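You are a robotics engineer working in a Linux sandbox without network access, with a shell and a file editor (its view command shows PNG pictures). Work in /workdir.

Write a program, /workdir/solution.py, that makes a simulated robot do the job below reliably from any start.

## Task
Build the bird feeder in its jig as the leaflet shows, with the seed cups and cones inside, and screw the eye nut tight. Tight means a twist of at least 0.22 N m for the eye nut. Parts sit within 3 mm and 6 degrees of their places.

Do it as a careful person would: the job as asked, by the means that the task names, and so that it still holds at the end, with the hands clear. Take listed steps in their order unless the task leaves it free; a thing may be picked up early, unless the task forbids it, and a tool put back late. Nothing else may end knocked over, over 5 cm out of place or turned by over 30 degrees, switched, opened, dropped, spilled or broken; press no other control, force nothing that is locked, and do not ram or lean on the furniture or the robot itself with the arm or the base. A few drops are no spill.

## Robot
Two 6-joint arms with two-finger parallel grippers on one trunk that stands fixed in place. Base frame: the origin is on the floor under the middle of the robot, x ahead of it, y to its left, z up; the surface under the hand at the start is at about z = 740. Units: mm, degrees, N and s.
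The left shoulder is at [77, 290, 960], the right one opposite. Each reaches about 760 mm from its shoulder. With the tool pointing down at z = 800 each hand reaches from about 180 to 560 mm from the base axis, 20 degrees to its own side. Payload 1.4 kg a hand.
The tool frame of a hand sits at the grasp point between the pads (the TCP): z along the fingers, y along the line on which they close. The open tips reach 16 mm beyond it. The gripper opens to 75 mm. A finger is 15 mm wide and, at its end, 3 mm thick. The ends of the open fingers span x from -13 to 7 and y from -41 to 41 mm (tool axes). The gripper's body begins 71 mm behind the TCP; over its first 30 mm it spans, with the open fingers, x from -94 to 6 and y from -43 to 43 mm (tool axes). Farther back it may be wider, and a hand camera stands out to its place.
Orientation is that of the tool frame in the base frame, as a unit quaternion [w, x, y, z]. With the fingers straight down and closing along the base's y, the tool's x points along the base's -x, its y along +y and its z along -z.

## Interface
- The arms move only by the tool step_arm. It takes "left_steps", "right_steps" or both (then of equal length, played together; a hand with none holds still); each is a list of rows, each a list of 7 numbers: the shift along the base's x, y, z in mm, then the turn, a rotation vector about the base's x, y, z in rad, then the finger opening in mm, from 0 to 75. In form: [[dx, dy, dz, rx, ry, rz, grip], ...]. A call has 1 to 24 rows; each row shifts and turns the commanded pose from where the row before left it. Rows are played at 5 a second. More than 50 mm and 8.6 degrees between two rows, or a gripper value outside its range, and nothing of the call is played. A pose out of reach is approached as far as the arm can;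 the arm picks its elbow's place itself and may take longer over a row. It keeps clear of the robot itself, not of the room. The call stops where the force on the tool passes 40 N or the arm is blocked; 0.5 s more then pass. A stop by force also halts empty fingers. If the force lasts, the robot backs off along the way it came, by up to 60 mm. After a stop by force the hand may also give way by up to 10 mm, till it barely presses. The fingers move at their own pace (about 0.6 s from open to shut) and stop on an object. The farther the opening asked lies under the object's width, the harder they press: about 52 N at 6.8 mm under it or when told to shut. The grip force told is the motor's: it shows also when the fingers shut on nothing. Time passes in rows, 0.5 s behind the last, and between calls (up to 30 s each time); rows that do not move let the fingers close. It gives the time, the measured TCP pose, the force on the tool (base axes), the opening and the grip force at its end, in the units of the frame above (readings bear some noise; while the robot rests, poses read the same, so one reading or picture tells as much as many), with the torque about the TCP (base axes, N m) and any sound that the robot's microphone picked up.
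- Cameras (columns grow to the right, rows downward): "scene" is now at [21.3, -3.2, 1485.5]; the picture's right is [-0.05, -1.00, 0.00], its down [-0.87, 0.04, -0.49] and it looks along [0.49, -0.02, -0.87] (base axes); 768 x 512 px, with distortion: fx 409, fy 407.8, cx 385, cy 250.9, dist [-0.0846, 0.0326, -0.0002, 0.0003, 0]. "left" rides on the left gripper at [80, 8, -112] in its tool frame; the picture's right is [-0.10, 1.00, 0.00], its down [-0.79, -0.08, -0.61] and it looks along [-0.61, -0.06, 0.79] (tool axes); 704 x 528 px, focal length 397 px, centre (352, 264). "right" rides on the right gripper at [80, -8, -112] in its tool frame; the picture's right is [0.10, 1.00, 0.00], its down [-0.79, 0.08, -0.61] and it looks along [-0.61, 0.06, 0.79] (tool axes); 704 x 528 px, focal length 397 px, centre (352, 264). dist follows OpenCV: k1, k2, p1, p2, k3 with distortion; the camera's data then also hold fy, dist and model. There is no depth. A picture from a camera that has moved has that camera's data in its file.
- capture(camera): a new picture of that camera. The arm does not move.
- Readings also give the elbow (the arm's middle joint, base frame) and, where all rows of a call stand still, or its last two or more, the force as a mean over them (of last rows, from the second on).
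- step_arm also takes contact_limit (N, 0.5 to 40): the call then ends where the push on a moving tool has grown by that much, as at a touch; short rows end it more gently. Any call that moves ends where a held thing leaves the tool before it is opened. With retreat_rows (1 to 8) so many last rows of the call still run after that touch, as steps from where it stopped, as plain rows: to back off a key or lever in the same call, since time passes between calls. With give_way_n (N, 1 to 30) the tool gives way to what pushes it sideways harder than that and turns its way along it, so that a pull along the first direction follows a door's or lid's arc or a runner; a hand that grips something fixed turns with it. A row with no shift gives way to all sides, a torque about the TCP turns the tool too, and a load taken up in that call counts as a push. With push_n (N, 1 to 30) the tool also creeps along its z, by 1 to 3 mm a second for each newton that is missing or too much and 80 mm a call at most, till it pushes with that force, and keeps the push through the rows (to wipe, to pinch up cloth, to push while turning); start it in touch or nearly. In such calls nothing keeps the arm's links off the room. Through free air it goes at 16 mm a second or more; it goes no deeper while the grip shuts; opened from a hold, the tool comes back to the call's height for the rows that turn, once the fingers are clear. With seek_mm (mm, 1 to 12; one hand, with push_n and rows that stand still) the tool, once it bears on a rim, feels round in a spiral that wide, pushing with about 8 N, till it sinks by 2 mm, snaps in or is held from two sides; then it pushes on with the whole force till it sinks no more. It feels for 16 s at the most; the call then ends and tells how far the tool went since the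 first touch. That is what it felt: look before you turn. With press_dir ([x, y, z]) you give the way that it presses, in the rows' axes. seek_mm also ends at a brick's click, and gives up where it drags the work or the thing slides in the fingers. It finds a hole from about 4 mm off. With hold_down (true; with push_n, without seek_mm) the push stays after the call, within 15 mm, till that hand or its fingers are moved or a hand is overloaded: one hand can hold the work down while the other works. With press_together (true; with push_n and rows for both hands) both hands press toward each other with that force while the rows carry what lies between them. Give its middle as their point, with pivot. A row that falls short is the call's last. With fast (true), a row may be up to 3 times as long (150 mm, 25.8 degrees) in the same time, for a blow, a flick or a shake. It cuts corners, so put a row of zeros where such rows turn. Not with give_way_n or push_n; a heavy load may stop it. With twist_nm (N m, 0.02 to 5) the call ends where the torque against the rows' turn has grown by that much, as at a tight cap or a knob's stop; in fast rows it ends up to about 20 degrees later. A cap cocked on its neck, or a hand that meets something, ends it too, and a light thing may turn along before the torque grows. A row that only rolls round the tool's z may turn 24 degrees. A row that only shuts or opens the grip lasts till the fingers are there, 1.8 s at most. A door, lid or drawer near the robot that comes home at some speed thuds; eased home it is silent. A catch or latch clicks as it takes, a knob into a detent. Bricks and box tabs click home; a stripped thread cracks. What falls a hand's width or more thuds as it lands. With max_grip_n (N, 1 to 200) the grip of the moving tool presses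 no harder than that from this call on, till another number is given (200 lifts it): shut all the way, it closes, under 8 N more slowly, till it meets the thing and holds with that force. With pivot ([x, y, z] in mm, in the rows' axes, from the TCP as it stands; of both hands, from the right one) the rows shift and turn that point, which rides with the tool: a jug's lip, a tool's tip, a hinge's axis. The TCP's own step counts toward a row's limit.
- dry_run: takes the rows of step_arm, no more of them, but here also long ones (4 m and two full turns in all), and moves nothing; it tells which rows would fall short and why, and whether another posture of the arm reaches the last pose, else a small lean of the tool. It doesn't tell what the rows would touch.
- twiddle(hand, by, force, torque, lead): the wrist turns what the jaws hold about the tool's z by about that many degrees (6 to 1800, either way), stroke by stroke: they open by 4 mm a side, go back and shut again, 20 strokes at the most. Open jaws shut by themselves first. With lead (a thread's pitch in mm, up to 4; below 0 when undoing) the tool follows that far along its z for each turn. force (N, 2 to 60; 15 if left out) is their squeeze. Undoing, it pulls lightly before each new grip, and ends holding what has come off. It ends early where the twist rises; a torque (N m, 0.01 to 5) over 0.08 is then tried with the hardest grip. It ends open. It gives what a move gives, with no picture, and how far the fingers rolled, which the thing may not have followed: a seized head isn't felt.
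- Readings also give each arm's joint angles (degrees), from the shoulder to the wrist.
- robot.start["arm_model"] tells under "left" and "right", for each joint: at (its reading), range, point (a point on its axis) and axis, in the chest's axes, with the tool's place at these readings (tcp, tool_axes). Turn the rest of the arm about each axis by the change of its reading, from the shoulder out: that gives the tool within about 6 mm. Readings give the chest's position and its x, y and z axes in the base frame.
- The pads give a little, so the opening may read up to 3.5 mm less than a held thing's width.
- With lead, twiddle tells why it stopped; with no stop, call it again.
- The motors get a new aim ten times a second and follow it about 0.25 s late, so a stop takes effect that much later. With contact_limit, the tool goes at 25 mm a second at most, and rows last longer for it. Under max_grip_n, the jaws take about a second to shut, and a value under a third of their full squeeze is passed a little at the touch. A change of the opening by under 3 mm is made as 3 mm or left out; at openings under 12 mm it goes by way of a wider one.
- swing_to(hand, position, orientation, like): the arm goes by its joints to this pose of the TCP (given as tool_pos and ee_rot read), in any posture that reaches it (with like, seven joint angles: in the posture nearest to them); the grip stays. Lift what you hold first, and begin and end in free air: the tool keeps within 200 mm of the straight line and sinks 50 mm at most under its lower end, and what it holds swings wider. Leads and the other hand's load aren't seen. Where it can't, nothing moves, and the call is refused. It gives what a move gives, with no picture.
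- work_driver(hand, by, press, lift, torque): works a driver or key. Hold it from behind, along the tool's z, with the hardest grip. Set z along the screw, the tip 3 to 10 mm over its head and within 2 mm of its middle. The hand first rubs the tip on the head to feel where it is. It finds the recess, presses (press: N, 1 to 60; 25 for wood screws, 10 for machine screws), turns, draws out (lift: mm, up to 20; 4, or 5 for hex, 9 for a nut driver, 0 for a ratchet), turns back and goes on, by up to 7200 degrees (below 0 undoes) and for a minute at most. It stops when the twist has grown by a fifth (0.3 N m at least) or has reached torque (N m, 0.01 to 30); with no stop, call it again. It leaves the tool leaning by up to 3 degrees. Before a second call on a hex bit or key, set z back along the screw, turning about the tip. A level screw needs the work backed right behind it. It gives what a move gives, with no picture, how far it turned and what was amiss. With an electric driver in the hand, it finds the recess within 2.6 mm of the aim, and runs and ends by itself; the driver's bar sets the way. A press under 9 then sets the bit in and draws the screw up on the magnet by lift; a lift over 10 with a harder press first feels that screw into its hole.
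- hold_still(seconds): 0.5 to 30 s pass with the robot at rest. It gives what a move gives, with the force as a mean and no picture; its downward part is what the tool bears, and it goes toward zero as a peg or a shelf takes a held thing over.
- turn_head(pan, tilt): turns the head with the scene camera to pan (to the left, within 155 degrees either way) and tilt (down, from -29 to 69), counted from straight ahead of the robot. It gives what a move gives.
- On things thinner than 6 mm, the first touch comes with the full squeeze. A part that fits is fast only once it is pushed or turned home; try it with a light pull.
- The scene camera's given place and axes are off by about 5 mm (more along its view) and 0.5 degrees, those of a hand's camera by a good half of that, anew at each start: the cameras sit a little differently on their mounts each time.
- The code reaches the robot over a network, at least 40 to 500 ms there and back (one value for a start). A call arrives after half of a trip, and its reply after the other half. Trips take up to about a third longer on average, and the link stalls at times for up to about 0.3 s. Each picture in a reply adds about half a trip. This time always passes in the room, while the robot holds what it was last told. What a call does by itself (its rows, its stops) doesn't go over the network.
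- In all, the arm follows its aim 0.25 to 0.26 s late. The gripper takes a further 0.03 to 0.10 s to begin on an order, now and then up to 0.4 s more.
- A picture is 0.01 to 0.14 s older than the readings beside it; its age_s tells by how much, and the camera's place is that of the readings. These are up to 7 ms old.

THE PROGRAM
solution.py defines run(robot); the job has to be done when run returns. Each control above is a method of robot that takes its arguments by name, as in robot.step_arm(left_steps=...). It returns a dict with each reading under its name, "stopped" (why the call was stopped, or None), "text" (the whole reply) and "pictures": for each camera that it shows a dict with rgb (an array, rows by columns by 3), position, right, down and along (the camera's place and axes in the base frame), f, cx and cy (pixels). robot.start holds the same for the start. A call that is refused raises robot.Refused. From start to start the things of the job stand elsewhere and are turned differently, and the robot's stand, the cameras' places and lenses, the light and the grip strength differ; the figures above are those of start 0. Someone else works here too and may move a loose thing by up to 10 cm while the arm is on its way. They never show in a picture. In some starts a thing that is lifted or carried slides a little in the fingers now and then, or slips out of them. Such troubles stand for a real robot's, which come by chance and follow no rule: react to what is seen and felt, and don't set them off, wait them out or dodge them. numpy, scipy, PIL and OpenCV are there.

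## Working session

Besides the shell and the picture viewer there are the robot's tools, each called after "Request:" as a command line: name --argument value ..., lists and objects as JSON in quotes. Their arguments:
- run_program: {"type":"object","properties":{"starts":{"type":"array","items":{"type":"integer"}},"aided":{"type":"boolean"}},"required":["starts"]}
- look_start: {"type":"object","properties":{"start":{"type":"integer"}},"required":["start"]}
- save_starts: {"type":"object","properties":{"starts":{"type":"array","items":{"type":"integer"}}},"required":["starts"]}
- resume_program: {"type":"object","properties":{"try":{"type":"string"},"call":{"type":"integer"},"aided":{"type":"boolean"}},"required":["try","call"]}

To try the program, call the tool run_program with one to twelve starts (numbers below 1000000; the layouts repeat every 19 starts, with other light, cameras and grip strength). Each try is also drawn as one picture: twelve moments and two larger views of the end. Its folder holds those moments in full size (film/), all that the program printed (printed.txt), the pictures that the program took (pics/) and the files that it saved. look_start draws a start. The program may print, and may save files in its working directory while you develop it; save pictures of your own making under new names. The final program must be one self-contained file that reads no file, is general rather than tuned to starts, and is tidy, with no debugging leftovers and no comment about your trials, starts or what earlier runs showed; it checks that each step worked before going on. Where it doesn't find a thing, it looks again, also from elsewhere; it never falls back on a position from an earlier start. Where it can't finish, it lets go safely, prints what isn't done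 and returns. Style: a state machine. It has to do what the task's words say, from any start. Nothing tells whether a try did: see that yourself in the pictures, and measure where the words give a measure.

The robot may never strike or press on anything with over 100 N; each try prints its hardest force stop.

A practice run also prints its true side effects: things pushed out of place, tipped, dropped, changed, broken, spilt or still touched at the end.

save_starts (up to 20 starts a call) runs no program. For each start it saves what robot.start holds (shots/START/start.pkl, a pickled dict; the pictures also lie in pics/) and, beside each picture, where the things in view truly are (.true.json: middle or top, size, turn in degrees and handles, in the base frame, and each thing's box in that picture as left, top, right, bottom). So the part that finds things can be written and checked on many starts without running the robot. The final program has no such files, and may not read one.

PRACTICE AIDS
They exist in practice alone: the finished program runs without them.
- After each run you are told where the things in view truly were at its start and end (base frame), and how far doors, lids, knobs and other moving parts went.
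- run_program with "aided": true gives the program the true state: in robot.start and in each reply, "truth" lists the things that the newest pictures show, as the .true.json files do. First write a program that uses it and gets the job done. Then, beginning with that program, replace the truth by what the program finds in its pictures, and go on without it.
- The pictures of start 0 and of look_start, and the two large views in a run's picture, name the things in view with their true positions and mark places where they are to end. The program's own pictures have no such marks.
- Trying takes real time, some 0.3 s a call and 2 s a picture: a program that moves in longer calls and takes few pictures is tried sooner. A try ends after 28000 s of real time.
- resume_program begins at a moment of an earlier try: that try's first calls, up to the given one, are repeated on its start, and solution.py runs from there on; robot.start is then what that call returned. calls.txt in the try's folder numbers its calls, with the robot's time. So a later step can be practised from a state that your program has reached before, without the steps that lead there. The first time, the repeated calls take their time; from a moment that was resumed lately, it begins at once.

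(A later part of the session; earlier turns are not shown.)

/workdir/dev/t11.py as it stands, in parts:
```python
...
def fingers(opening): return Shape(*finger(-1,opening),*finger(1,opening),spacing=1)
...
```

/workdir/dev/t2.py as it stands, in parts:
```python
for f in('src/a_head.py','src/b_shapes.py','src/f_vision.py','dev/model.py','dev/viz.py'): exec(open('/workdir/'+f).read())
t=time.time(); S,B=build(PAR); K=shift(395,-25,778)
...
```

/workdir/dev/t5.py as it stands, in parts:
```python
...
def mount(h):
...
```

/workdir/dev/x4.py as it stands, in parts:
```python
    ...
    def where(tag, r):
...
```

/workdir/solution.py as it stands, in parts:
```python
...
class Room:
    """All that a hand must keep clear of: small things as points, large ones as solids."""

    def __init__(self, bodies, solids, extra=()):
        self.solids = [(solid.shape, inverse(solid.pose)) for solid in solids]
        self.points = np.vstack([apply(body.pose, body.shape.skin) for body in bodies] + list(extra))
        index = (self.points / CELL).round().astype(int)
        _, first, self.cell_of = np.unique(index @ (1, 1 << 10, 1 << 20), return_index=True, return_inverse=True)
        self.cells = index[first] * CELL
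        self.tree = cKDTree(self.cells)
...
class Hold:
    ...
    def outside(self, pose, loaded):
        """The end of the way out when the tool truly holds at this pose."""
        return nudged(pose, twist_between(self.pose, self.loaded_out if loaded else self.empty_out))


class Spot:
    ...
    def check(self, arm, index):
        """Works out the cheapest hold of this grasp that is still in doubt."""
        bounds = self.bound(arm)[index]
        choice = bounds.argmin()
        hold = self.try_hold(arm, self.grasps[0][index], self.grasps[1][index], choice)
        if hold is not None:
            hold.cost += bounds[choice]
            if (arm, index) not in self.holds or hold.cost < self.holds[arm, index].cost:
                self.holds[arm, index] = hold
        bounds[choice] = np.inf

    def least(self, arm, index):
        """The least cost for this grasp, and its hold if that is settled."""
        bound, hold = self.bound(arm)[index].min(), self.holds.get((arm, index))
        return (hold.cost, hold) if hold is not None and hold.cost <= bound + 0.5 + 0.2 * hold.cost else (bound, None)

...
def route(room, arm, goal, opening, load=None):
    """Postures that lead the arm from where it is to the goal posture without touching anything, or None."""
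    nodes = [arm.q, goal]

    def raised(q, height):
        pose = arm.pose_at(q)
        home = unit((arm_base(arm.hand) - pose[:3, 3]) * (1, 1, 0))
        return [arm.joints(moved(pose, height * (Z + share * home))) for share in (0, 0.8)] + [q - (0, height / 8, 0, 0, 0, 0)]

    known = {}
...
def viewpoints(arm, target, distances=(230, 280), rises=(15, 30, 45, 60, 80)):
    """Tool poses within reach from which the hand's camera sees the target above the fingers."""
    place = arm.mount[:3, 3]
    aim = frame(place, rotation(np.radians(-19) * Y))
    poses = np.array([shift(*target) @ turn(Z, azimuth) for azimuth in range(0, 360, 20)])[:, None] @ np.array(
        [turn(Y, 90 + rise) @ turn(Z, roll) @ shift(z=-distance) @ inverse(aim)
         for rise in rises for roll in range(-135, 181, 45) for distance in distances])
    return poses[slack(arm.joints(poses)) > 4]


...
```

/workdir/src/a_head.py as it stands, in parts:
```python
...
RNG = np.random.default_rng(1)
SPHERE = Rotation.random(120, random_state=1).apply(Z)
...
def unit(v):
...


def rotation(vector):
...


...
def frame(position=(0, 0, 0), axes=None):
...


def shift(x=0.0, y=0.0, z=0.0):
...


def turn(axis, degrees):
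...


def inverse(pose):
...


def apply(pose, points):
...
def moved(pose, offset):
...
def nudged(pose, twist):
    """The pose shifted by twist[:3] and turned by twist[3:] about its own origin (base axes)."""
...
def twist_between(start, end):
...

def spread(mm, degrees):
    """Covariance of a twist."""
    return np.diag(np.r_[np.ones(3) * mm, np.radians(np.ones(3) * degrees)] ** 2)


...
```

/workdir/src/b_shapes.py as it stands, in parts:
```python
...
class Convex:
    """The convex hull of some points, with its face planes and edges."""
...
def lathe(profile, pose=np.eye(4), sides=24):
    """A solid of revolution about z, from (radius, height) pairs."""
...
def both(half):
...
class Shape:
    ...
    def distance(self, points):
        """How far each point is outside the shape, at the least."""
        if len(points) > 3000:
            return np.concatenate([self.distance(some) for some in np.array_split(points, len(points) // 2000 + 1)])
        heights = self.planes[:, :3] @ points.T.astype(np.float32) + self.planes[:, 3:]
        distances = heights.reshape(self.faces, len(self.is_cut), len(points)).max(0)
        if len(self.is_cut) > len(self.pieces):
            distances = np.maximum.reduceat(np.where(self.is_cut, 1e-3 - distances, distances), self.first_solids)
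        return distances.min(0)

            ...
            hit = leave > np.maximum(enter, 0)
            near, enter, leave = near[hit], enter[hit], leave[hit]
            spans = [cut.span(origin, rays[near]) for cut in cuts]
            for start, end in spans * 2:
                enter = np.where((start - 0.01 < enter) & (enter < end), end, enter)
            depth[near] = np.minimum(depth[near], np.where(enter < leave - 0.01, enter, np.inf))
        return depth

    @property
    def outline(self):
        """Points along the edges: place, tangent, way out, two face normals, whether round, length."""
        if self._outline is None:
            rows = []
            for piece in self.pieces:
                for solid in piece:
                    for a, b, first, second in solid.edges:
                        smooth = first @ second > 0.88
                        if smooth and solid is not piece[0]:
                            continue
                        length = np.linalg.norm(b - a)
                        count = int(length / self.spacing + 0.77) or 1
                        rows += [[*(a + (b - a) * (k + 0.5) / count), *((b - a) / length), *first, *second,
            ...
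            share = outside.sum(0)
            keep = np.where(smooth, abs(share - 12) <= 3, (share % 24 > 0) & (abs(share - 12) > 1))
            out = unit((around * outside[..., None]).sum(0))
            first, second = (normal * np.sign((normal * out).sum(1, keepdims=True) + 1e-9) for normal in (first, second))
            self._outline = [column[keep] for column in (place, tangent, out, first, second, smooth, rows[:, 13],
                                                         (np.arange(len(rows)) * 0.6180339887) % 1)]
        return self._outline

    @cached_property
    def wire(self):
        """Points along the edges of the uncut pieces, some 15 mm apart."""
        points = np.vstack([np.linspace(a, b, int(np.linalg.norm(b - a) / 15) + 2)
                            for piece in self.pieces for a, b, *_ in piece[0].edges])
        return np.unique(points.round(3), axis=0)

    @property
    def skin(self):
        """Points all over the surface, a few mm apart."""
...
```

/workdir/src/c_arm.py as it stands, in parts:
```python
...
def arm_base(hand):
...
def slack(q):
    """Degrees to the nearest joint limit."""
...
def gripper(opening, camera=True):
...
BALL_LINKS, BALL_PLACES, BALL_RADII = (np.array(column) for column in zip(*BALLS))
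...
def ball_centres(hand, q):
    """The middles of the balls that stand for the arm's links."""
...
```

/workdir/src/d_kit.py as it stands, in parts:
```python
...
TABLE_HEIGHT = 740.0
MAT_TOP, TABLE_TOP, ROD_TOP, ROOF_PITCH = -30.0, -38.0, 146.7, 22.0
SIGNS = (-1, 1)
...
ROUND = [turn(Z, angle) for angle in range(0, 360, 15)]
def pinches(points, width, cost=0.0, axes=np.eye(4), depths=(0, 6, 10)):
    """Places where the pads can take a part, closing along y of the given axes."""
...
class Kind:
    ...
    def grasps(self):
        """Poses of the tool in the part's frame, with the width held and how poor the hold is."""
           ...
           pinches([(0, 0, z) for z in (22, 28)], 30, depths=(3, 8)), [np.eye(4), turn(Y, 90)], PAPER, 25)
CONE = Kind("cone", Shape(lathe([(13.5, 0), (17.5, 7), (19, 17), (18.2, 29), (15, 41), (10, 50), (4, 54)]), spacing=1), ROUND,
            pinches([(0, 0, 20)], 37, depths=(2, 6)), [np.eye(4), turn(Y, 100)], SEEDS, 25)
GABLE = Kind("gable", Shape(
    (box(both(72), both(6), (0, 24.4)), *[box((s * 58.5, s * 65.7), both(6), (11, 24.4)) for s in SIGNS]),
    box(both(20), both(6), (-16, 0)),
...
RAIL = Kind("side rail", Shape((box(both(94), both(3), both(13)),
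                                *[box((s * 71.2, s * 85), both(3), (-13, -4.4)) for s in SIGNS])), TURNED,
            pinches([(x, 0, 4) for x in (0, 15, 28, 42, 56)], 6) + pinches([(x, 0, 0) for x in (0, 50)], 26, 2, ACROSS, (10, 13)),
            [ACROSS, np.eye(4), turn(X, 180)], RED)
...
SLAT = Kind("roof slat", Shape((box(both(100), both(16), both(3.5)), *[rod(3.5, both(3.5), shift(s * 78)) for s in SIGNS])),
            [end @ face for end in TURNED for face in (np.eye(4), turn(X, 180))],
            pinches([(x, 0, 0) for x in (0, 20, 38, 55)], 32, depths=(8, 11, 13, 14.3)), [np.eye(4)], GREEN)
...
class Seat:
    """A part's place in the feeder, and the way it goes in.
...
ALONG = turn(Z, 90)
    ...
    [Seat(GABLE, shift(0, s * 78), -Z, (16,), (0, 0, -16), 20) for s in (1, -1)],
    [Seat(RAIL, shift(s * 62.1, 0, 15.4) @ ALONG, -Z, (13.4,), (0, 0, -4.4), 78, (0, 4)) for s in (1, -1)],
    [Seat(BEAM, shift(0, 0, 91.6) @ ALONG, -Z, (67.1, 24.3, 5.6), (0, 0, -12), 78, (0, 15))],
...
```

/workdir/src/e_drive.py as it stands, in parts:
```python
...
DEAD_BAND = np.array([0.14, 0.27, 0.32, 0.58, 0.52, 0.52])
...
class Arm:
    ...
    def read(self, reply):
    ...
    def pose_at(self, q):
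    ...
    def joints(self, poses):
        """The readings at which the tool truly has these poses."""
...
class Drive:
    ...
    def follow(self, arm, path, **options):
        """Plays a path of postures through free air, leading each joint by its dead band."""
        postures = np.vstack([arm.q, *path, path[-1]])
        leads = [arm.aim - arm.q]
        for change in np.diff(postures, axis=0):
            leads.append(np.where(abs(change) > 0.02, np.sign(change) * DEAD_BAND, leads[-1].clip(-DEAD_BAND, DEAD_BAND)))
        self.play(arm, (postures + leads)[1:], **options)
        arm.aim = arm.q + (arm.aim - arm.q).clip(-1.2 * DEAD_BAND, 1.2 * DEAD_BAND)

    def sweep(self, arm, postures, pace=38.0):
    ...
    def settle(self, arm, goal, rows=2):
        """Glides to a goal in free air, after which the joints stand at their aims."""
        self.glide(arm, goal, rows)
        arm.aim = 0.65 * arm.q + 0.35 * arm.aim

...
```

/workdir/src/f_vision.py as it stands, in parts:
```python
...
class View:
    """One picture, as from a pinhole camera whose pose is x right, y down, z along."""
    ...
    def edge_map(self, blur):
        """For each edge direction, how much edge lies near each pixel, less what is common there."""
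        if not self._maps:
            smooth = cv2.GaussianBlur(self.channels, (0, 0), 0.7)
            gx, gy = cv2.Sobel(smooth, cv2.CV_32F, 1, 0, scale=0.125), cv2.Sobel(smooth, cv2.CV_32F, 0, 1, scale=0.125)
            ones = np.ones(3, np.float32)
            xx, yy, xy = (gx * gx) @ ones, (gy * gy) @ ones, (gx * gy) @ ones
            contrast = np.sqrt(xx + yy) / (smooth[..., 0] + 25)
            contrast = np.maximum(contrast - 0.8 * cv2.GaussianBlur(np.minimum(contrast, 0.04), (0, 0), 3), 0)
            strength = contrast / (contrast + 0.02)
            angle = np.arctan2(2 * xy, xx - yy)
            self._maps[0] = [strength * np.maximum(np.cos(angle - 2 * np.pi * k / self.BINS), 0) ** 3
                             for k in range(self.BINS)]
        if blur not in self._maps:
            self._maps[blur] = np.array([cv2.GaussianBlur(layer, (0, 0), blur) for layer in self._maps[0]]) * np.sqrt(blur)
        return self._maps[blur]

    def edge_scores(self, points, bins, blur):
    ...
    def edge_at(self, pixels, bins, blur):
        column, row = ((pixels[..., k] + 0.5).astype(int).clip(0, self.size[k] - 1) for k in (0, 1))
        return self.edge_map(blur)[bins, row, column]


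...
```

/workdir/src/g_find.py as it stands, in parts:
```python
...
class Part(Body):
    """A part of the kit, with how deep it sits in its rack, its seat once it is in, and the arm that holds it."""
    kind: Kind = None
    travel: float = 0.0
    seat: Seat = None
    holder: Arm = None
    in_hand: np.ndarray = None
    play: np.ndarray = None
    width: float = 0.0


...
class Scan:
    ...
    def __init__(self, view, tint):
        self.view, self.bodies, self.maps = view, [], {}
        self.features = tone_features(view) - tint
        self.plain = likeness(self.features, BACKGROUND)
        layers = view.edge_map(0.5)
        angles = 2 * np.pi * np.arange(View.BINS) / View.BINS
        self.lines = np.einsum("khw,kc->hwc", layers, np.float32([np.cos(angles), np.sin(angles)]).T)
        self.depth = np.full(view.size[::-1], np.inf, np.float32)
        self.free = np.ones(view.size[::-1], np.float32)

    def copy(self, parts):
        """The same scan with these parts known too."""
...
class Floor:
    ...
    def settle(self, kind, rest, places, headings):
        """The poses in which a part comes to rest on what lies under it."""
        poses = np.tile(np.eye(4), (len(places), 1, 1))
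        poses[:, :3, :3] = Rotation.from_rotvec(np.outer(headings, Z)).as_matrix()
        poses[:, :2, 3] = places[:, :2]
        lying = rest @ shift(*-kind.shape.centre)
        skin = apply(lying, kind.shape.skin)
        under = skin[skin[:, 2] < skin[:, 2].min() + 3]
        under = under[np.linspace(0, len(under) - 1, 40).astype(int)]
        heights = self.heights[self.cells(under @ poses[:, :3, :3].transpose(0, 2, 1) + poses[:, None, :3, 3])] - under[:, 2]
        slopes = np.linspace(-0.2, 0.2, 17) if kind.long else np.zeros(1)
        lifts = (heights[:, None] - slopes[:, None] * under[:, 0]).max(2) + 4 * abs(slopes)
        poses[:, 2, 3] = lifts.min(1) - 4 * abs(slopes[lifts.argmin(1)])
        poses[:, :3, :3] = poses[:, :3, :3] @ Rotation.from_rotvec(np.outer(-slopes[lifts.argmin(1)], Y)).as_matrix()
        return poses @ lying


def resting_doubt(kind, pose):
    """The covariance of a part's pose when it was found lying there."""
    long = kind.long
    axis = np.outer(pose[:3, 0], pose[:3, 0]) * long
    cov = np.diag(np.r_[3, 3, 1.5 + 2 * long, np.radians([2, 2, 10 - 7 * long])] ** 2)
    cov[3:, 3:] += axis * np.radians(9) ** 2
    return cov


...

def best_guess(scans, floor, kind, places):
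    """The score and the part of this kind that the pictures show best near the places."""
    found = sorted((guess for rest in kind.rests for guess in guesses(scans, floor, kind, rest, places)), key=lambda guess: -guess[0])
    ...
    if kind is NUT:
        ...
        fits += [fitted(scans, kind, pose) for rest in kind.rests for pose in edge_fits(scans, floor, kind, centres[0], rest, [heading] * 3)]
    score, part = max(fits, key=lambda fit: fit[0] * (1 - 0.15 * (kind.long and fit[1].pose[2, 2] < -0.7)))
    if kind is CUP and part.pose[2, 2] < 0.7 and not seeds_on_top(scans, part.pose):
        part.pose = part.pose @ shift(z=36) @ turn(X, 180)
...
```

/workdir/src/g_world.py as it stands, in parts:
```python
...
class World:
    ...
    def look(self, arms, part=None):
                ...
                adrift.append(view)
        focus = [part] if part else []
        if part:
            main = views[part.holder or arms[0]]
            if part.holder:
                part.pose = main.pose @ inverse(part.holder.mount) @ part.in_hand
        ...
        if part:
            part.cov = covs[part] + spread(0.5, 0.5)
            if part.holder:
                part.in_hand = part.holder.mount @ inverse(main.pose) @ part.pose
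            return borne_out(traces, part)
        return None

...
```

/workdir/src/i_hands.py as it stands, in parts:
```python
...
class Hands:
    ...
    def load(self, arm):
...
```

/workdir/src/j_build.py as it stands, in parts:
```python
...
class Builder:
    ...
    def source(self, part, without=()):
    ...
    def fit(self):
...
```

```bash
cd /workdir && ls shots/12 shots/12/pics; python3 -c "
import json
d=json.load(open('shots/12/pics/000_scene.true.json'))
for t in (d if isinstance(d,list) else d.get('things',d)): print(str(t)[:260])
"; grep -n "==\|END" runs/019_start50/printed.txt | cut -c1-170; tail -32 runs/019_start50/printed.txt | cut -c1-170
```

```text
shots/12:
pics
start.pkl

shots/12/pics:
000_left.json
000_left.png
000_left.true.json
000_right.json
000_right.png
000_right.true.json
000_scene.json
000_scene.png
000_scene.true.json
{'name': 'feeder gable', 'centre': [485.0, -275.0, 811.0], 'size': [144.0, 12.0, 125.0], 'yaw': 0.0, 'tilt': 0, 'foot_top_z': [748.0, 873.0], 'box': [470, 176, 487, 246]}
{'name': 'feeder gable', 'centre': [485.0, -325.0, 811.0], 'size': [144.0, 12.0, 125.0], 'yaw': 0.0, 'tilt': 0, 'foot_top_z': [748.0, 873.0], 'box': [480, 175, 509, 243]}
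{'name': 'side rail', 'centre': [485.0, -380.0, 771.0], 'size': [188.0, 6.0, 26.0], 'yaw': 0.0, 'tilt': 0, 'foot_top_z': [758.0, 784.0], 'box': [500, 181, 528, 249]}
{'name': 'side rail', 'centre': [485.0, -430.0, 771.0], 'size': [188.0, 6.0, 26.0], 'yaw': 0.0, 'tilt': 0, 'foot_top_z': [758.0, 784.0], 'box': [516, 179, 548, 247]}
{'name': 'ridge beam', 'centre': [485.0, -483.0, 770.0], 'size': [188.0, 14.0, 24.0], 'yaw': 0.0, 'tilt': 0, 'foot_top_z': [758.0, 782.0], 'box': [534, 180, 570, 245]}
{'name': 'roof slat', 'centre': [485.0, 17.0, 759.0], 'size': [200.0, 32.0, 7.0], 'yaw': 0.0, 'tilt': 0, 'foot_top_z': [756.0, 763.0], 'box': [341, 199, 361, 273]}
{'name': 'roof slat', 'centre': [485.0, 77.0, 759.0], 'size': [200.0, 32.0, 7.0], 'yaw': 0.0, 'tilt': 0, 'foot_top_z': [756.0, 763.0], 'box': [317, 202, 335, 276]}
{'name': 'roof slat', 'centre': [485.0, 137.0, 759.0], 'size': [200.0, 32.0, 7.0], 'yaw': 0.0, 'tilt': 0, 'foot_top_z': [756.0, 763.0], 'box': [293, 216, 308, 280]}
{'name': 'roof slat', 'centre': [485.0, 197.0, 759.0], 'size': [200.0, 32.0, 7.0], 'yaw': 0.0, 'tilt': 0, 'foot_top_z': [756.0, 763.0], 'box': [267, 245, 282, 282]}
{'name': 'ridge board', 'centre': [405.0, 333.0, 753.0], 'size': [200.0, 30.0, 15.0], 'yaw': -118.0, 'tilt': 3, 'foot_top_z': [740.0, 766.0], 'box': [177, 262, 239, 297]}
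{'name': 'perch', 'centre': [318.0, 17.0, 761.0], 'size': [10.0, 66.0, 10.0], 'yaw': -90.0, 'tilt': 0, 'foot_top_z': [756.0, 766.0], 'box': [353, 285, 361, 314]}
{'name': 'perch', 'centre': [318.0, 59.0, 761.0], 'size': [10.0, 66.0, 10.0], 'yaw': -90.0, 'tilt': 0, 'foot_top_z': [756.0, 766.0], 'box': [334, 287, 341, 317]}
{'name': 'perch', 'centre': [318.0, 101.0, 761.0], 'size': [10.0, 66.0, 10.0], 'yaw': -90.0, 'tilt': 0, 'foot_top_z': [756.0, 766.0], 'box': [315, 289, 321, 320]}
{'name': 'perch', 'centre': [318.0, 143.0, 761.0], 'size': [10.0, 66.0, 10.0], 'yaw': -90.0, 'tilt': 0, 'foot_top_z': [756.0, 766.0], 'box': [295, 292, 302, 322]}
{'name': 'seed cup', 'centre': [304.0, 346.0, 760.0], 'size': [30.0, 30.0, 40.0], 'yaw': -27.0, 'tilt': 0, 'foot_top_z': [740.0, 779.0], 'box': [194, 314, 215, 333]}
{'name': 'seeded cone', 'centre': [232.0, -83.0, 767.0], 'size': [36.0, 36.0, 54.0], 'yaw': -71.0, 'tilt': 0, 'foot_top_z': [740.0, 794.0], 'box': [400, 321, 419, 342]}
6:   == perch [ 81. -45. -10.] call 24 cost 5.8 right grasp [ 1.1  0.  -9.2] z [ 0.3 -0.  -0.9] [ 0.3 -0.  -0.9] stop 0 slack 53
27:   END   [ 0.5  0.  -1.5] tilt [-1.5  2.6  0.7] F [-1.4 -0.8 -0.3]
28:   == perch [ 81.  45. -10.] call 63 cost 5.9 right grasp [ 1.1  0.  -9.2] z [ 0.3 -0.  -0.9] [ 0.3 -0.  -0.9] stop 0 slack 41
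49:   END   [ 0.7  0.2 -0. ] tilt [0.  2.5 0.3] F [ 3.9  1.6 -1. ]
50:   == perch [-81. -45. -10.] call 101 cost 4.9 right grasp [8.9 0.  9.2] z [ 0.3 -0.  -0.9] [ 0.3 -0.  -0.9] stop 0 slack 36
65:   END   [-0.7 -0.2 -0.3] tilt [ 0.2 -2.3  0.1] F [-1.  -1.  -0.9]
66:   == perch [-81.  45. -10.] call 132 cost 4.8 right grasp [8.9 0.  9.2] z [ 0.3 -0.  -0.9] [ 0.3 -0.  -0.9] stop 0 slack 49
81:   END   [-0.6  0.1 -0.1] tilt [ 0.  -2.3 -0.2] F [-0.6 -0.9 -1. ]
83:   == seed cup [-32.   0. -15.] call 163 cost 5.9 left grasp [ 6.7  0.  32.5] z [ 0.3 -0.7 -0.6] [ 0.7 -0.2 -0.6] stop 0 slack 51
85:   == seed cup [-32.   0. -15.] call 167 cost 6.6 left grasp [ 6.7  0.  32.5] z [ 0.5  0.6 -0.7] [ 0.7 -0.2 -0.6] stop 0 slack 51
87:   == seed cup [-32.   0. -15.] call 172 cost 5.9 left grasp [ 6.7  0.  32.5] z [ 0.5 -0.6 -0.6] [ 0.7 -0.2 -0.6] stop 0 slack 51
89:   == seed cup [-32.   0. -15.] call 177 cost 6.0 left grasp [ 6.7  0.  32.5] z [ 0.8 -0.2 -0.6] [ 0.7 -0.2 -0.6] stop 0 slack 51
106:   END   [-1.9  0.2 -0.8] tilt [-0.5 -4.   0.1] F [ 0.5 -2.8 -0.9]
107:   == cone [  0. -45.   0.] call 210 cost 4.4 right grasp [ 0.2  0.  26.1] z [-0.1  0.2 -1. ] [-0.2  0.  -1. ] stop 0 slack 15
124:   END   [0.2 0.7 0.3] tilt [0.3 1.6 0.7] F [ 2.3  0.4 -0.5]
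125:   == cone [ 0. 45.  0.] call 243 cost 5.5 right grasp [-1.3  0.  26. ] z [-0.  0. -1.] [ 0.  0. -1.] stop 0 slack 21
127:   == cone [ 0. 45.  0.] call 248 cost 1.6 right grasp [ 1.3  0.  26. ] z [ 0. -0. -1.] [-0. -0. -1.] stop 0 slack 20
144:   END   [ 0.4 -0.3  0.1] tilt [-0.3  1.7 -0.2] F [1.8 0.9 0.1]
145:   == gable [ 0. 78.  0.] call 282 cost 0.8 right grasp [26.5  0.  79.6] z [ 0.2 -0.  -1. ] [ 0.2 -0.  -1. ] stop 0 slack 28
159:   END   [-0.2  0.  -0.9 -0.2 -0.  -0.9] tilt [-0.1 -0.1  0.1] F [ 0.6  0.3 -0.1]
160:   == gable [  0. -78.   0.] call 312 cost 0.4 right grasp [-2.5  0.  71.6] z [ 0.2 -0.  -1. ] [ 0.2 -0.  -1. ] stop 0 slack 38
173:   END   [-0.1  0.  -0.3 -0.1 -0.1 -0.3] tilt [-0.2  0.   0.2] F [ 0.5  0.1 -0.7]
174:   == side rail [62.1  0.  15.4] call 340 cost 1.8 right grasp [17.3  0.   9.7] z [ 0.2 -0.  -1. ] [ 0.   0.2 -1. ] stop 0 slack 26
191:   END   [-0.7  0.5 -2.6 -0.8  0.5 -1.9] tilt [0.2 0.2 0.1] F [ 0.5  0.5 -1.4]
192:   == side rail [-62.1   0.   15.4] call 374 cost 2.4 right grasp [17.3  0.   9.7] z [ 0.2 -0.  -1. ] [ 0.   0.2 -1. ] stop 0 slack 46
210:   END   [ 0.5  1.5 -1.8  0.3  1.5 -0.7] tilt [0.4 3.2 0.1] F [ 0.7  0.9 -1.4]
211:   == ridge beam [ 0.   0.  91.6] call 408 cost 2.2 right grasp [2.3 0.  2.1] z [ 0.3 -0.  -0.9] [ 0.   0.3 -0.9] stop 0 slack 30
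240:   END   [-0.3 -0.5 -0.5 -0.2 -0.5  0.4] tilt [ 0.3 -0.1 -0. ] F [-0.4 -0.6 -0.7]
      look r#406 d1.5/0.2 l#407 d1.4/0.1 | [-0.4  1.1 -0.5 -0.2  3.2 -0.2] s0.82
   END   [ 0.5  1.5 -1.8  0.3  1.5 -0.7] tilt [0.4 3.2 0.1] F [ 0.7  0.9 -1.4]
   == ridge beam [ 0.   0.  91.6] call 408 cost 2.2 right grasp [2.3 0.  2.1] z [ 0.3 -0.  -0.9] [ 0.   0.3 -0.9] stop 0 slack 30
      look r#411 d0.7/0.4 | [-4.2 -0.1  3.4  1.7  0.9  0. ] s0.87
      look r#413 d0.4/0.2 | [-2.2 -0.4  0.7  1.2  0.4  0.2] s0.75
   shut [ 1.9 -2.1 -2.1 -0.1 -0.1  0.2] 13.4 14 [-1.6  0.9  0. ]
      look r#418 d0.6/0.2 | [ 1.3  0.3 -2.8  2.3 -0.3  0.4] s0.88
      look r#420 d0.9/0.4 l#421 d1.3/0.1 | [ 0.   5.8 -3.5 -0.   0.3 -0.3] s0.81
      look r#423 d1.6/0.2 l#424 d1.3/0.2 | [-0.5  2.2  0.1  0.1 -0.2  0.2] s0.81
      look r#427 d0.5/0.2 l#428 d1.4/0.2 | [ 0.7 -1.8  0.3  0.   0.1 -0.1] s0.76
   hover [ -1.2  -2.  -71.2  -1.8  -2.  -72.1] tilt [-0.3  0.1  0.2] F [-3.1  0.4 -1.4]
   hover [  0.1  -0.7 -70.6   0.2  -0.7 -71.2] tilt [-0.2 -0.1 -0. ] F [1.7 1.4 0.4]
   down  [  0.8   0.2 -61.3   1.    0.2 -60.4] tilt [ 0.3  0.3 -0.1] F [ 2.7 -0.1 -0.1]
      look r#431 d0.9/0.2 l#432 d1.3/0.2 | [ 0.7 -0.6 -0.6  0.1  0.2 -0.2] s0.78
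   seen  [  0.4  -0.4 -60.6   0.1  -0.4 -60.1] tilt [0.2 0.5 0.1] F [ 2.7 -0.1 -0.1]
   push 0 [  1.1   0.4 -48.6   1.    0.4 -47.8] tilt [0.3 0.2 0. ] F [ 1.9  0.7 -0.4]
   push 0 [  1.5  -0.4 -36.3   1.5  -0.4 -35.4] tilt [0.3 0.1 0. ] F [2.1 0.2 0.4]
   push 0 [  0.4  -0.4 -28.8   0.4  -0.4 -28. ] tilt [ 0.3  0.1 -0. ] F [-1.9 -1.  -1.1]
      look r#437 d0.8/0.2 l#438 d0.8/0.2 | [ 0.4  0.2  0.7 -0.2 -0.3 -0.1] s0.74
   hover [  0.5   0.1 -28.9   0.    0.1 -27.6] tilt [ 0.5 -0.   0.2] F [-2.3 -1.  -1.8]
   hover [  0.5   0.1 -27.3   0.5   0.1 -26.7] tilt [0.2 0.1 0. ] F [-3.6 -0.7 -0.1]
   down  [  0.6   0.1 -18.7   0.5   0.1 -18.9] tilt [-0.1  0.   0. ] F [2.4 0.6 0.1]
      look r#441 d1.0/0.1 l#442 d0.8/0.2 | [ 0.1  0.7 -0.4 -0.1  0.  -0.1] s0.77
   seen  [  0.6   0.8 -18.5   0.3   0.8 -18.5] tilt [-0.   0.1  0.1] F [2.4 0.6 0.1]
   push 0 [ 1.  -0.1 -8.6  0.8 -0.1 -8.8] tilt [-0.1  0.3  0.1] F [-3.2 -1.1 -1.9]
      look r#445 d0.9/0.2 l#446 d0.8/0.2 | [ 0.8  0.1  0.3 -0.2 -0.1 -0.1] s0.79
   hover [ 0.4 -0.1 -8.7  0.1 -0.1 -8.5] tilt [0.1 0.1 0.1] F [0.8 0.7 0. ]
   down  [ 0.1 -1.   0.2  0.1 -1.   0.3] tilt [ 0.1 -0.3  0. ] F [-2.1 -0.9  0. ]
      look r#448 d1.5/0.2 l#449 d0.8/0.1 | [-0.   0.6  0.5 -0.2  0.1 -0. ] s0.78
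   seen  [ 0.2 -0.6 -0.6  0.1 -0.6  0.1] tilt [ 0.3 -0.1  0.1] F [-2.1 -0.9  0. ]
      look r#453 d1.4/0.1 l#454 d1.0/0.0 | [ 1.1  0.1  0.1 -0.   0.1 -0. ] s0.83
   END   [-0.3 -0.5 -0.5 -0.2 -0.5  0.4] tilt [ 0.3 -0.1 -0. ] F [-0.4 -0.6 -0.7]
```

```bash
cd /workdir && mkdir -p bak && cp -r src bak/src_1315 && python3 - <<'E'
import re
def sub(f,a,b,n=1):
    s=open(f).read(); assert s.count(a)>=1,(f,a); open(f,'w').write(s.replace(a,b) if n==0 else s.replace(a,b,n))
# head
sub('src/a_head.py','def spread(mm','''def unspun(pose, like):
    """The pose, turned about its own z to be nearest to another."""
    relative = pose[:3, :3].T @ like[:3, :3]
    return pose @ turn(Z, np.degrees(np.arctan2(relative[1, 0] - relative[0, 1], relative[0, 0] + relative[1, 1])))


def spread(mm''')
# drive
sub('src/e_drive.py','''        arm.aim = arm.q + (arm.aim - arm.q).clip(-1.2 * DEAD_BAND, 1.2 * DEAD_BAND)
''','')
sub('src/e_drive.py','0.65 * arm.q + 0.35 * arm.aim','(arm.q + arm.aim) / 2')
# vision memory
sub('src/f_vision.py','''            self._maps[0] = [strength * np.maximum(np.cos(angle - 2 * np.pi * k / self.BINS), 0) ** 3
                             for k in range(self.BINS)]
        if blur not in self._maps:
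            self._maps[blur] = np.array([cv2.GaussianBlur(layer, (0, 0), blur) for layer in self._maps[0]]) * np.sqrt(blur)
        return self._maps[blur]
''','''            self._maps[0] = [np.uint8(255 * strength * np.maximum(np.cos(angle - 2 * np.pi * k / self.BINS), 0) ** 3)
                             for k in range(self.BINS)]
        if blur not in self._maps:
            self._maps[blur] = np.array([cv2.GaussianBlur(layer, (0, 0), blur) for layer in self._maps[0]])
        return self._maps[blur]
''')
sub('src/f_vision.py','''how much edge lies near each pixel, less what is common there."""''','''how much edge lies near each pixel (0 to 255), less what is common there."""''')
sub('src/f_vision.py','return self.edge_map(blur)[bins, row, column]','return self.edge_map(blur)[bins, row, column] * np.float32(blur ** 0.5 / 255)')
sub('src/g_find.py','''        layers = view.edge_map(0.5)
        angles = 2 * np.pi * np.arange(View.BINS) / View.BINS
        self.lines = np.einsum("khw,kc->hwc", layers, np.float32([np.cos(angles), np.sin(angles)]).T)''','''        angles = 2 * np.pi * np.arange(View.BINS) / View.BINS
        self.lines = np.einsum("khw,kc->hwc", view.edge_map(0.5), np.float32([np.cos(angles), np.sin(angles)]).T / 360)''')
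sub('src/g_find.py','''    score, part = max(fits, key=lambda fit: fit[0] * (1 - 0.15 * (kind.long and fit[1].pose[2, 2] < -0.7)))
''','''    score, part = max(fits, key=lambda fit: fit[0] * (1 - 0.25 * kind.long * odd_roll(fit[1])))
    for scan in scans:
        scan.maps.clear()
''')
sub('src/g_find.py','def best_guess(','''def odd_roll(part):
    """How unusually a long part lies, from 0 (flat on a face) to 1 (upside down)."""
    up = np.abs(part.pose[2, 1:3])
    return 1.0 if part.pose[2, 2] < -0.7 and part.kind is not SLAT else up.min()


def best_guess(''')
sub('src/g_find.py','''    """A part of the kit, with how deep it sits in its rack, its seat once it is in, and the arm that holds it."""
    kind: Kind = None
    travel: float = 0.0
''','''    """A part of the kit.

    It is free after the travel against the way; it has a seat once it is in, and a holder while it is carried.
    """
    kind: Kind = None
    travel: float = 0.0
    way: tuple = (0, 0, -1)
''')
sub('src/d_kit.py','''    @cached_property
    def template''','''    @property
    def round(self):
        return len(self.twins) >= len(ROUND)

    @cached_property
    def template''')
sub('src/d_kit.py','lathe([(13.5, 0), (17.5, 7), (19, 17), (18.2, 29), (15, 41), (10, 50), (4, 54)])','lathe([(13.3, 0), (17.2, 7), (18.5, 17), (17.8, 29), (14.8, 41), (10, 50), (4, 54)])')
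sub('src/d_kit.py','pinches([(0, 0, 20)], 37, depths=(2, 6))','pinches([(0, 0, 20)], 36, depths=(2, 6))')
sub('src/d_kit.py','[Seat(RAIL, shift(s * 62.1, 0, 15.4) @ ALONG, -Z, (13.4,), (0, 0, -4.4), 78, (0, 4))','[Seat(RAIL, shift(s * 62.1, 0, 16.8) @ ALONG, -Z, (12.6, 7.8), (0, 0, -5.2), 78, (0, 4))')
sub('src/d_kit.py','both(3), (-13, -4.4))','both(3), (-13, -5.2))')
sub('src/d_kit.py','both(6), (11, 24.4))','both(6), (11.6, 24.4))')
sub('src/g_world.py','''        focus = [part] if part else []
        if part:
''','''        focus = [part] if part else []
        if part:
            expected = part.pose
''')
sub('src/g_world.py','''            part.cov = covs[part] + spread(0.5, 0.5)
''','''            part.cov = covs[part] + spread(0.5, 0.5)
            if part.kind.round:
                part.pose = unspun(part.pose, expected)
''')
E
cat > src/h_plan.py <<'E'


# ---------------------------------------------------------------- planning

FREE, WIDE, CELL = 14.0, 26.0, 16.0
HAND_HULL = Convex(gripper(0).corners).corners


class Room:
    """All that a hand must keep clear of: small things as points, large ones as solids."""

    def __init__(self, bodies, solids=(), extra=()):
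        self.solids = [(solid.shape, inverse(solid.pose)) for solid in solids]
        self.points = np.vstack([apply(body.pose, body.shape.skin) for body in bodies] + list(extra))
        index = (self.points / CELL).round().astype(int)
        _, first, self.cell_of = np.unique(index @ (1, 1 << 10, 1 << 20), return_index=True, return_inverse=True)
        self.cells = index[first] * CELL
        self.tree = cKDTree(self.cells)
        self.besides = np.zeros((0, 3))

    def and_part(self, shape, pose):
        """The same room with one more part in it, which counts for the hand alone."""
        room = copy.copy(self)
        room.besides = apply(pose, shape.skin)
        return room

    def clear_of(self, shape, pose, most=FREE):
        """How far the shape at this pose is from everything, up to the most that matters."""
        back, reach = inverse(pose), most + 0.87 * CELL
        near = np.linalg.norm(self.cells - apply(pose, shape.centre), axis=1) < shape.radius + reach
        near[near] = shape.distance(apply(back, self.cells[near])) < reach
        points = np.vstack([self.points[near[self.cell_of]], self.besides]) if near.any() else self.besides
        own = apply(pose, shape.wire)
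        return min([shape.distance(apply(back, points)).min(initial=most)]
                   + [solid.distance(apply(place, own)).min() for solid, place in self.solids])

    def around(self, arm, q, opening, load=None, most=FREE):
        """The room left round an arm in this posture; load is (shape, pose in the tool)."""
        pose, centres = arm.pose_at(q), ball_centres(arm.hand, q + arm.offsets)
        distances = np.min([self.tree.query(centres)[0] - CELL / 2]
                           + [solid.distance(apply(place, centres)) for solid, place in self.solids], axis=0)
        nearest = min((distances - BALL_RADII)[2:].min(), self.clear_of(gripper(round(opening)), pose, most))
        return nearest if load is None else min(nearest, self.clear_of(load[0], pose @ load[1], most))

    def clearance(self, arm, pose, opening, load=None):
        """The room left round an arm with its tool at this pose, which must be within its reach."""
        q = arm.joints(pose)
        return self.around(arm, q, opening, load) if slack(q) >= -1.5 else -np.inf

    def way_out(self, arm, pose, directions, opening, load=None, need=0.5):
        """The end of the first straight way from the pose into free room, if need be with the tool leaning more and more."""
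        start = self.clearance(arm, pose, opening, load)
        level = unit(np.cross(pose[:3, 3] - arm_base(arm.hand), Z))
        for lean, direction in itertools.product((0, 0.003), directions) if start >= need else ():
            for distance in (6, 13, 21, 30, 40, 52, 66, 82, 100, 120):
                end = nudged(pose, np.r_[unit(direction), lean * level] * distance)
                clear = self.clearance(arm, end, opening, load)
                if clear < max(need, min(start - 1, 3)):
                    break
                if clear >= FREE and distance > 20:
                    return end
        return None


def arm_skin(arm, pose, opening):
    """Points that stand a little out from the arm with its tool at this pose; those of its links come first."""
    centres = ball_centres(arm.hand, arm.joints(pose) + arm.offsets)
    balls = centres[:, None] + SPHERE * (BALL_RADII[:, None, None] + 15)
    hand = apply(pose, gripper(round(opening)).skin)
    return [balls.reshape(-1, 3), hand, (hand[::12, None] + 15 * SPHERE[:12]).reshape(-1, 3)]


def passable(room, arm, start, end, opening, load, margin):
    """Whether the arm keeps the margin on the straight line between two postures; near a tight end, less will do."""
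    count = int((abs(end - start) @ (9, 9, 7, 5, 4, 2.5)) / (margin + 10)) + 2
    ends = [room.around(arm, q, opening, load, margin + 2) - 2 for q in (start, end)]
    need = np.minimum(np.minimum(ends[0] + 3 * np.arange(count), ends[1] + 3 * np.arange(count)[::-1]), margin)
    postures, order = np.linspace(start, end, count), np.argsort((np.arange(count) * 0.618 + 0.5) % 1)
    return all(room.around(arm, postures[k], opening, load, margin) >= need[k] for k in order)


def route(room, arm, goal, opening, load=None):
    """Postures that lead the arm from where it is to the goal posture without touching anything, or None."""
    def raised(q, height):
        pose = arm.pose_at(q)
        home = unit((arm_base(arm.hand) - pose[:3, 3]) * (1, 1, 0))
        return [arm.joints(moved(pose, height * (Z + share * home))) for share in (0, 0.8)] + [q - (0, height / 8, 0, 0, 0, 0)]

    nodes, verdicts = [arm.q, goal], {}
    for margin, heights, strays in ((WIDE, (), 0), (WIDE, (40, 90, 160), 6), (10, (), 0), (10, (25, 220), 30), (6, (60,), 40)):
        fresh = [q for end in nodes[:2] for height in heights for q in raised(end, height)]
        fresh += [arm.q + RNG.random(6) * (goal - arm.q) + RNG.normal((0, -18, -10, 0, 0, 0), (10, 12, 15, 15, 12, 25))
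                  for _ in range(strays)]
        nodes += [q for q in fresh if slack(q) > 0 and room.around(arm, q, opening, load, WIDE) >= max(margin, FREE)]
        verdicts = {pair: good for pair, good in verdicts.items() if good}
        table = np.array(nodes)
        lengths = np.linalg.norm((table[:, None] - table) * (1, 1, 1, 0.6, 0.6, 0.5), axis=2) + 6
        for _ in range(30 if margin == WIDE else 120):
            before, path = dijkstra(lengths, indices=1, return_predecessors=True)[1], [0]
            if before[0] < 0:
                break
            while path[-1] != 1:
                path.append(before[path[-1]])
            for a, b in itertools.pairwise(path):
                if (a, b) not in verdicts:
                    verdicts[a, b] = passable(room, arm, nodes[a], nodes[b], opening, load, margin)
                if not verdicts[a, b]:
                    lengths[a, b] = lengths[b, a] = np.inf
                    break
            else:
                return [nodes[k] for k in path[1:]]
    return None


def viewpoints(arm, target, distances=(230, 280), rises=(15, 30, 45, 60, 80)):
    """Tool poses within reach from which the hand's camera sees the target above the fingers."""
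    aim = frame(arm.mount[:3, 3], rotation(np.radians(-19) * Y))
    poses = np.array([shift(*target) @ turn(Z, azimuth) for azimuth in range(0, 360, 20)])[:, None] @ np.array(
        [turn(Y, 90 + rise) @ turn(Z, roll) @ shift(z=-distance) @ inverse(aim)
         for rise in rises for roll in range(-135, 181, 45) for distance in distances])
    return poses[slack(arm.joints(poses)) > 4]


def stretch(room):
    """The cost of a posture that has so many degrees left to the nearest joint limit."""
    return np.where(room >= -1, 2 * np.exp(-room.clip(-2) / 8) + 3 * np.exp(-room.clip(-2) / 2), np.inf)


# ---------------------------------------------------------------- ways to hold a part

@dataclass(eq=False)
class Hold:
    """A way to hold a part at one place, with the ends of the straight ways to it for the empty and the loaded hand."""
    arm: Arm
    grasp: np.ndarray
    width: float
    part: np.ndarray
    opening: float
    empty_out: np.ndarray = None
    loaded_out: np.ndarray = None
    stop: float = 0.0
    cost: float = 0.0

    @property
    def pose(self):
        return self.part @ self.grasp

    def outside(self, pose, loaded):
        """The end of the way out when the tool truly holds at this pose."""
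        return nudged(pose, twist_between(self.pose, self.loaded_out if loaded else self.empty_out))


class Spot:
    """A place where a part is taken or put, in one of some poses. It leaves against the way, and is free after the travel.

    The holds are worked out only as they are asked for.
    """

    def __init__(self, room, kind, grasps, poses, way=-Z, travel=0.0, gaps=(9, 6, 4), stops=(0,), costs=0.0):
        self.room, self.kind, self.grasps, self.way, self.travel, self.gaps = room, kind, grasps, np.array(way), travel, gaps
        self.poses = np.array([moved(pose, -self.way * stop) @ twin for stop in stops for pose in poses for twin in kind.twins])
        self.stops = np.repeat(stops, len(poses) * len(kind.twins))
        self.costs = np.repeat(np.tile(np.ones(len(poses)) * costs, len(stops)), len(kind.twins)) + (self.stops > 0) + 0.2 * self.stops
        self.bounds, self.holds = {}, {}

    def bound(self, arm):
        """For each grasp and pose that is still in doubt, the least that its hold can cost."""
        if arm not in self.bounds:
            tools = self.poses[None] @ self.grasps[0][:, None]
            lean = np.degrees(np.arccos(-tools[..., 2, 2].clip(-1, 1)))
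            above = (tools[..., 2, :3] @ HAND_HULL.T).min(-1) + tools[..., 2, 3] > TABLE_HEIGHT
            room = slack(arm.joints(tools))
            tools[..., :3, 3] += np.outer(self.stops - self.travel - 6, self.way)
            cost = stretch(np.minimum(room, slack(arm.joints(tools)))) + (lean / 45) ** 2 + self.costs
            self.bounds[arm] = np.where(above & (lean < 110), cost, np.inf)
        return self.bounds[arm]

    def lowest(self, arm):
        """For each grasp, the least that it can cost here."""
        costs = self.bound(arm).min(1)
        for (owner, index), hold in self.holds.items():
            if owner is arm:
                costs[index] = min(costs[index], hold.cost)
        return costs

    def least(self, arm, index):
        """The least cost for this grasp, and its hold if that is settled."""
        bound, hold = self.bound(arm)[index].min(), self.holds.get((arm, index))
        return (hold.cost, hold) if hold and hold.cost <= bound + 0.5 + 0.2 * hold.cost else (bound, None)

    def check(self, arm, index):
        """Works out the cheapest hold of this grasp that is still in doubt."""
        bounds = self.bound(arm)[index]
        choice = bounds.argmin()
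        hold = self.try_hold(arm, self.grasps[0][index], self.grasps[1][index], choice)
        if hold:
            hold.cost += bounds[choice]
            self.holds[arm, index] = min(hold, self.holds.get((arm, index), hold), key=lambda each: each.cost)
        bounds[choice] = np.inf

    def ranked(self, arm, limit=20.0):
        """The arm's holds here with their whole costs, the cheapest first."""
        own = self.grasps[2]
        queue = sorted((cost, index) for index, cost in enumerate(own + self.lowest(arm)) if cost < limit)
        while queue:
            _, index = heapq.heappop(queue)
            cost, hold = self.least(arm, index)
            if hold:
                yield own[index] + cost, hold
            elif cost < limit:
                self.check(arm, index)
                heapq.heappush(queue, (own[index] + cost, index))

    def try_hold(self, arm, grasp, width, choice):
        part, room = self.poses[choice], self.room
        pose, travel = part @ grasp, self.travel - self.stops[choice] + 4
        if room.clearance(arm, pose, width + 2 * self.gaps[-1]) < 0.5:
            return None
        least = min(room.clearance(arm, moved(pose, -self.way * step), width)
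                    for step in np.linspace(0, travel, int(travel / 12) + 2))
        if least < 0.5:
            return None
        back, home = -pose[:3, 2], unit((arm_base(arm.hand) - pose[:3, 3]) * (1, 1, 0))
        loaded = room.way_out(
            arm, moved(pose, -self.way * travel), (Z - self.way, Z, Z + home, Z + back, back, *(Z + 2 * s * X for s in SIGNS)),
            width, (self.kind.shape, inverse(grasp)), 0.2)
        if loaded is None:
            return None
        beside = room.and_part(self.kind.shape, part)
        for rank, spare in enumerate(self.gaps):
            opening = min(width + 2 * spare, 75)
            empty = beside.way_out(arm, pose, (back, back + Z, Z, -self.way), opening)
            if empty is not None:
                tight = min(least, room.clearance(arm, pose, opening))
                return Hold(arm, grasp, width, part, opening, empty, loaded, self.stops[choice], 0.7 * rank + 6 * np.exp(-tight / 2.5))
        return None


class InHand(Spot):
    """The spot of a part that is held already: it has that one hold."""

    def __init__(self, part, arms):
        grasp, width = inverse(part.in_hand), part.width + 1
        super().__init__(None, part.kind, [grasp[None], np.array([width]), np.zeros(1)], [part.pose])
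        self.bounds = {arm: np.full((1, 1), np.inf) for arm in arms}
        self.holds = {(part.holder, 0): Hold(part.holder, grasp, width, part.pose, width)}


@dataclass
class Leg:
    """A part's next stretch of way: its cost with all that follows, the hold at its start and the hold at its end.

    The last hold is the one with which the part will reach its goal; a taker is the other hand's hold in a hand-over.
    """
    cost: float
    first: Hold
    second: Hold
    last: Hold
    taker: Hold = None


def best_transfer(arms, source, target, limit=30.0):
    """The cheapest leg that takes a part from one spot to another in one hand, or None."""
    own = source.grasps[2]
    queue = sorted((cost, k, index) for k, arm in enumerate(arms)
                   for index, cost in enumerate(own + source.lowest(arm) + target.lowest(arm)) if cost < limit)
    best, patience = None, 0.2
    while queue and queue[0][0] + patience < limit:
        _, k, index = heapq.heappop(queue)
        (first, taken), (second, put) = source.least(arms[k], index), target.least(arms[k], index)
        cost = own[index] + first + second
        if cost < limit and taken and put:
            best, limit = Leg(cost, taken, put, put), cost
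        elif cost < limit:
            if not queue or cost <= queue[0][0] + 0.2:
                (source if put else target).check(arms[k], index)
                patience += 0.03 * bool(best)
            heapq.heappush(queue, (cost, k, index))
    return best


def best_relay(arms, source, room, places, target=None):
    """The cheapest leg to one of the places (cost, pose) on the mat, from where the part can go on to the target."""
    kind, options = source.kind, []
    for cost, pose in places:
        inward = Spot(room, kind, source.grasps, [pose], costs=cost)
        legs = [(source, inward)] + ([(Spot(room, kind, target.grasps, [pose]), target)] if target else [])
        options.append((sum(min((a.grasps[2] + a.lowest(arm) + b.lowest(arm)).min() for arm in arms) for a, b in legs), legs))
    for bound, legs in sorted(options, key=lambda option: option[0])[:14]:
        first = bound < 50 and best_transfer(arms, *legs[0])
        onward = first and target and best_transfer(arms, *legs[1])
        if onward:
            return Leg(first.cost + onward.cost, first.first, first.second, onward.last)
        if first and not target:
            return first
    return None


MEETINGS = np.array([frame(place, axes) for place in itertools.product((270, 330, 390), (-150, -50, 50, 150), (900, 970, 1040))
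                     for axes in Rotation.random(500, random_state=2).as_matrix()])


def hands_apart(a, b):
    """Whether two open hands keep clear of each other in these holds on one part, and as either backs out."""
    between, skin = inverse(a.grasp) @ b.grasp, gripper(round(b.opening)).skin
    return all(gripper(round(a.opening)).distance(apply(shift(z=first) @ between @ shift(z=-second), skin[::stride])).min() > 7
               for first, second, stride in ((0, 0, 9), (0, 0, 1), (25, 0, 2), (55, 0, 2), (0, 25, 2), (0, 55, 2)))


def meet(room, kind, giver, taker):
    """Finds a place in the air where both arms can hold the part so, and completes the holds; returns its cost."""
    pair = (giver, taker)
    costs = sum(stretch(slack(hold.arm.joints(MEETINGS @ hold.grasp)) - 8) for hold in pair) + (MEETINGS[:, 2, 3] - 900) / 300
    for k in np.argsort(costs)[:30] if costs.min() < np.inf else ():
        for hold in pair:
            hold.part = MEETINGS[k]
            hold.loaded_out, hold.empty_out = hold.pose, hold.pose @ shift(z=-60)
        links = [Room([], (), arm_skin(hold.arm, hold.pose, hold.opening)[:1]) for hold in pair[::-1]]
        if all(min(room.clearance(hold.arm, pose, hold.opening, (kind.shape, inverse(hold.grasp))),
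                   other.clearance(hold.arm, pose, hold.opening)) >= FREE
               for hold, other in zip(pair, links) for pose in (hold.pose, hold.empty_out)):
            return costs[k]
    return np.inf


def best_handover(arms, source, room, target):
    """The cheapest leg on which one hand passes the part in the air to the other, which can bring it to the target."""
    kind, best = source.kind, None
    for giving, taking in (arms, arms[::-1]):
        firsts = list(itertools.islice(source.ranked(giving), 40))
        lasts = list(itertools.islice(target.ranked(taking), 40 if firsts else 0))
        pairs = sorted(((a + b, first, last, twin) for a, first in firsts for b, last in lasts for twin in kind.twins[::len(kind.twins) // 8 or 1]),
                       key=lambda pair: pair[0])
        tries = 0
        for cost, first, last, twin in pairs:
            if best and cost > best.cost - 1 or tries > 12:
                break
            giver = Hold(giving, first.grasp, first.width, None, first.width + 14)
            taker = Hold(taking, twin @ last.grasp, last.width, None, last.width + 18)
            if hands_apart(giver, taker):
                cost, tries = cost + meet(room, kind, giver, taker), tries + 1
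                if cost < (best.cost if best else np.inf):
                    best = Leg(cost, first, giver, last, taker)
    return best
E
python3 - <<'E'
def sub(f,a,b):
    s=open(f).read(); assert s.count(a)==1,(f,a); open(f,'w').write(s.replace(a,b))
sub('/workdir/src/b_shapes.py','''        if len(points) > 3000:''','''        if not len(points):
            return np.zeros(0)
        if len(points) > 3000:''')
sub('/workdir/src/g_find.py','''def resting_doubt(''','''    def free_places(self, kind, rests, kit):
        """Poses in which a part can be laid on the mat well away from all else, each with a cost."""
        level = self.heights - kit[2, 3] - MAT_TOP
        to_things, to_edge = (4 * cv2.distanceTransform(np.uint8(free), cv2.DIST_L2, 5) for free in (level < 1, level > -1))
        grid = apply(kit, np.array(list(itertools.product(range(-175, 140, 15), range(-390, 400, 15), [0]))))
        found = []
        for rank, rest in enumerate(rests):
            lying = rest @ shift(*-kind.shape.centre)
            skin = apply(lying, kind.shape.skin)
            rim = skin[ConvexHull(skin[:, :2]).vertices]
            rim = np.vstack([rim[::len(rim) // 12 + 1] * share for share in (1, 0.75, 0.5, 0.25)])
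            for heading in (0,) if kind.round and not rank else range(0, 360, 30):
                cells = self.cells(grid[:, None] + apply(turn(Z, heading), rim))
                spare = np.minimum(to_things[cells].min(1), 8 * to_edge[cells].min(1))
                costs = np.where(spare > 18, 8 * np.exp(-spare / 30) + 3 * (rank > 0), np.inf)
                while costs.min() < np.inf:
                    x, y, _ = grid[costs.argmin()]
                    found.append((costs.min(), shift(x, y, kit[2, 3] + MAT_TOP - skin[:, 2].min()) @ turn(Z, heading) @ lying))
                    costs[np.linalg.norm(grid[:, :2] - (x, y), axis=1) < (40 if kind.round and not rank else 150)] = np.inf
        return found


def resting_doubt(''')
sub('/workdir/src/g_find.py','''        return poses @ lying


    def free''','''        return poses @ lying

    def free''')
E
```

```text
(no output)
```

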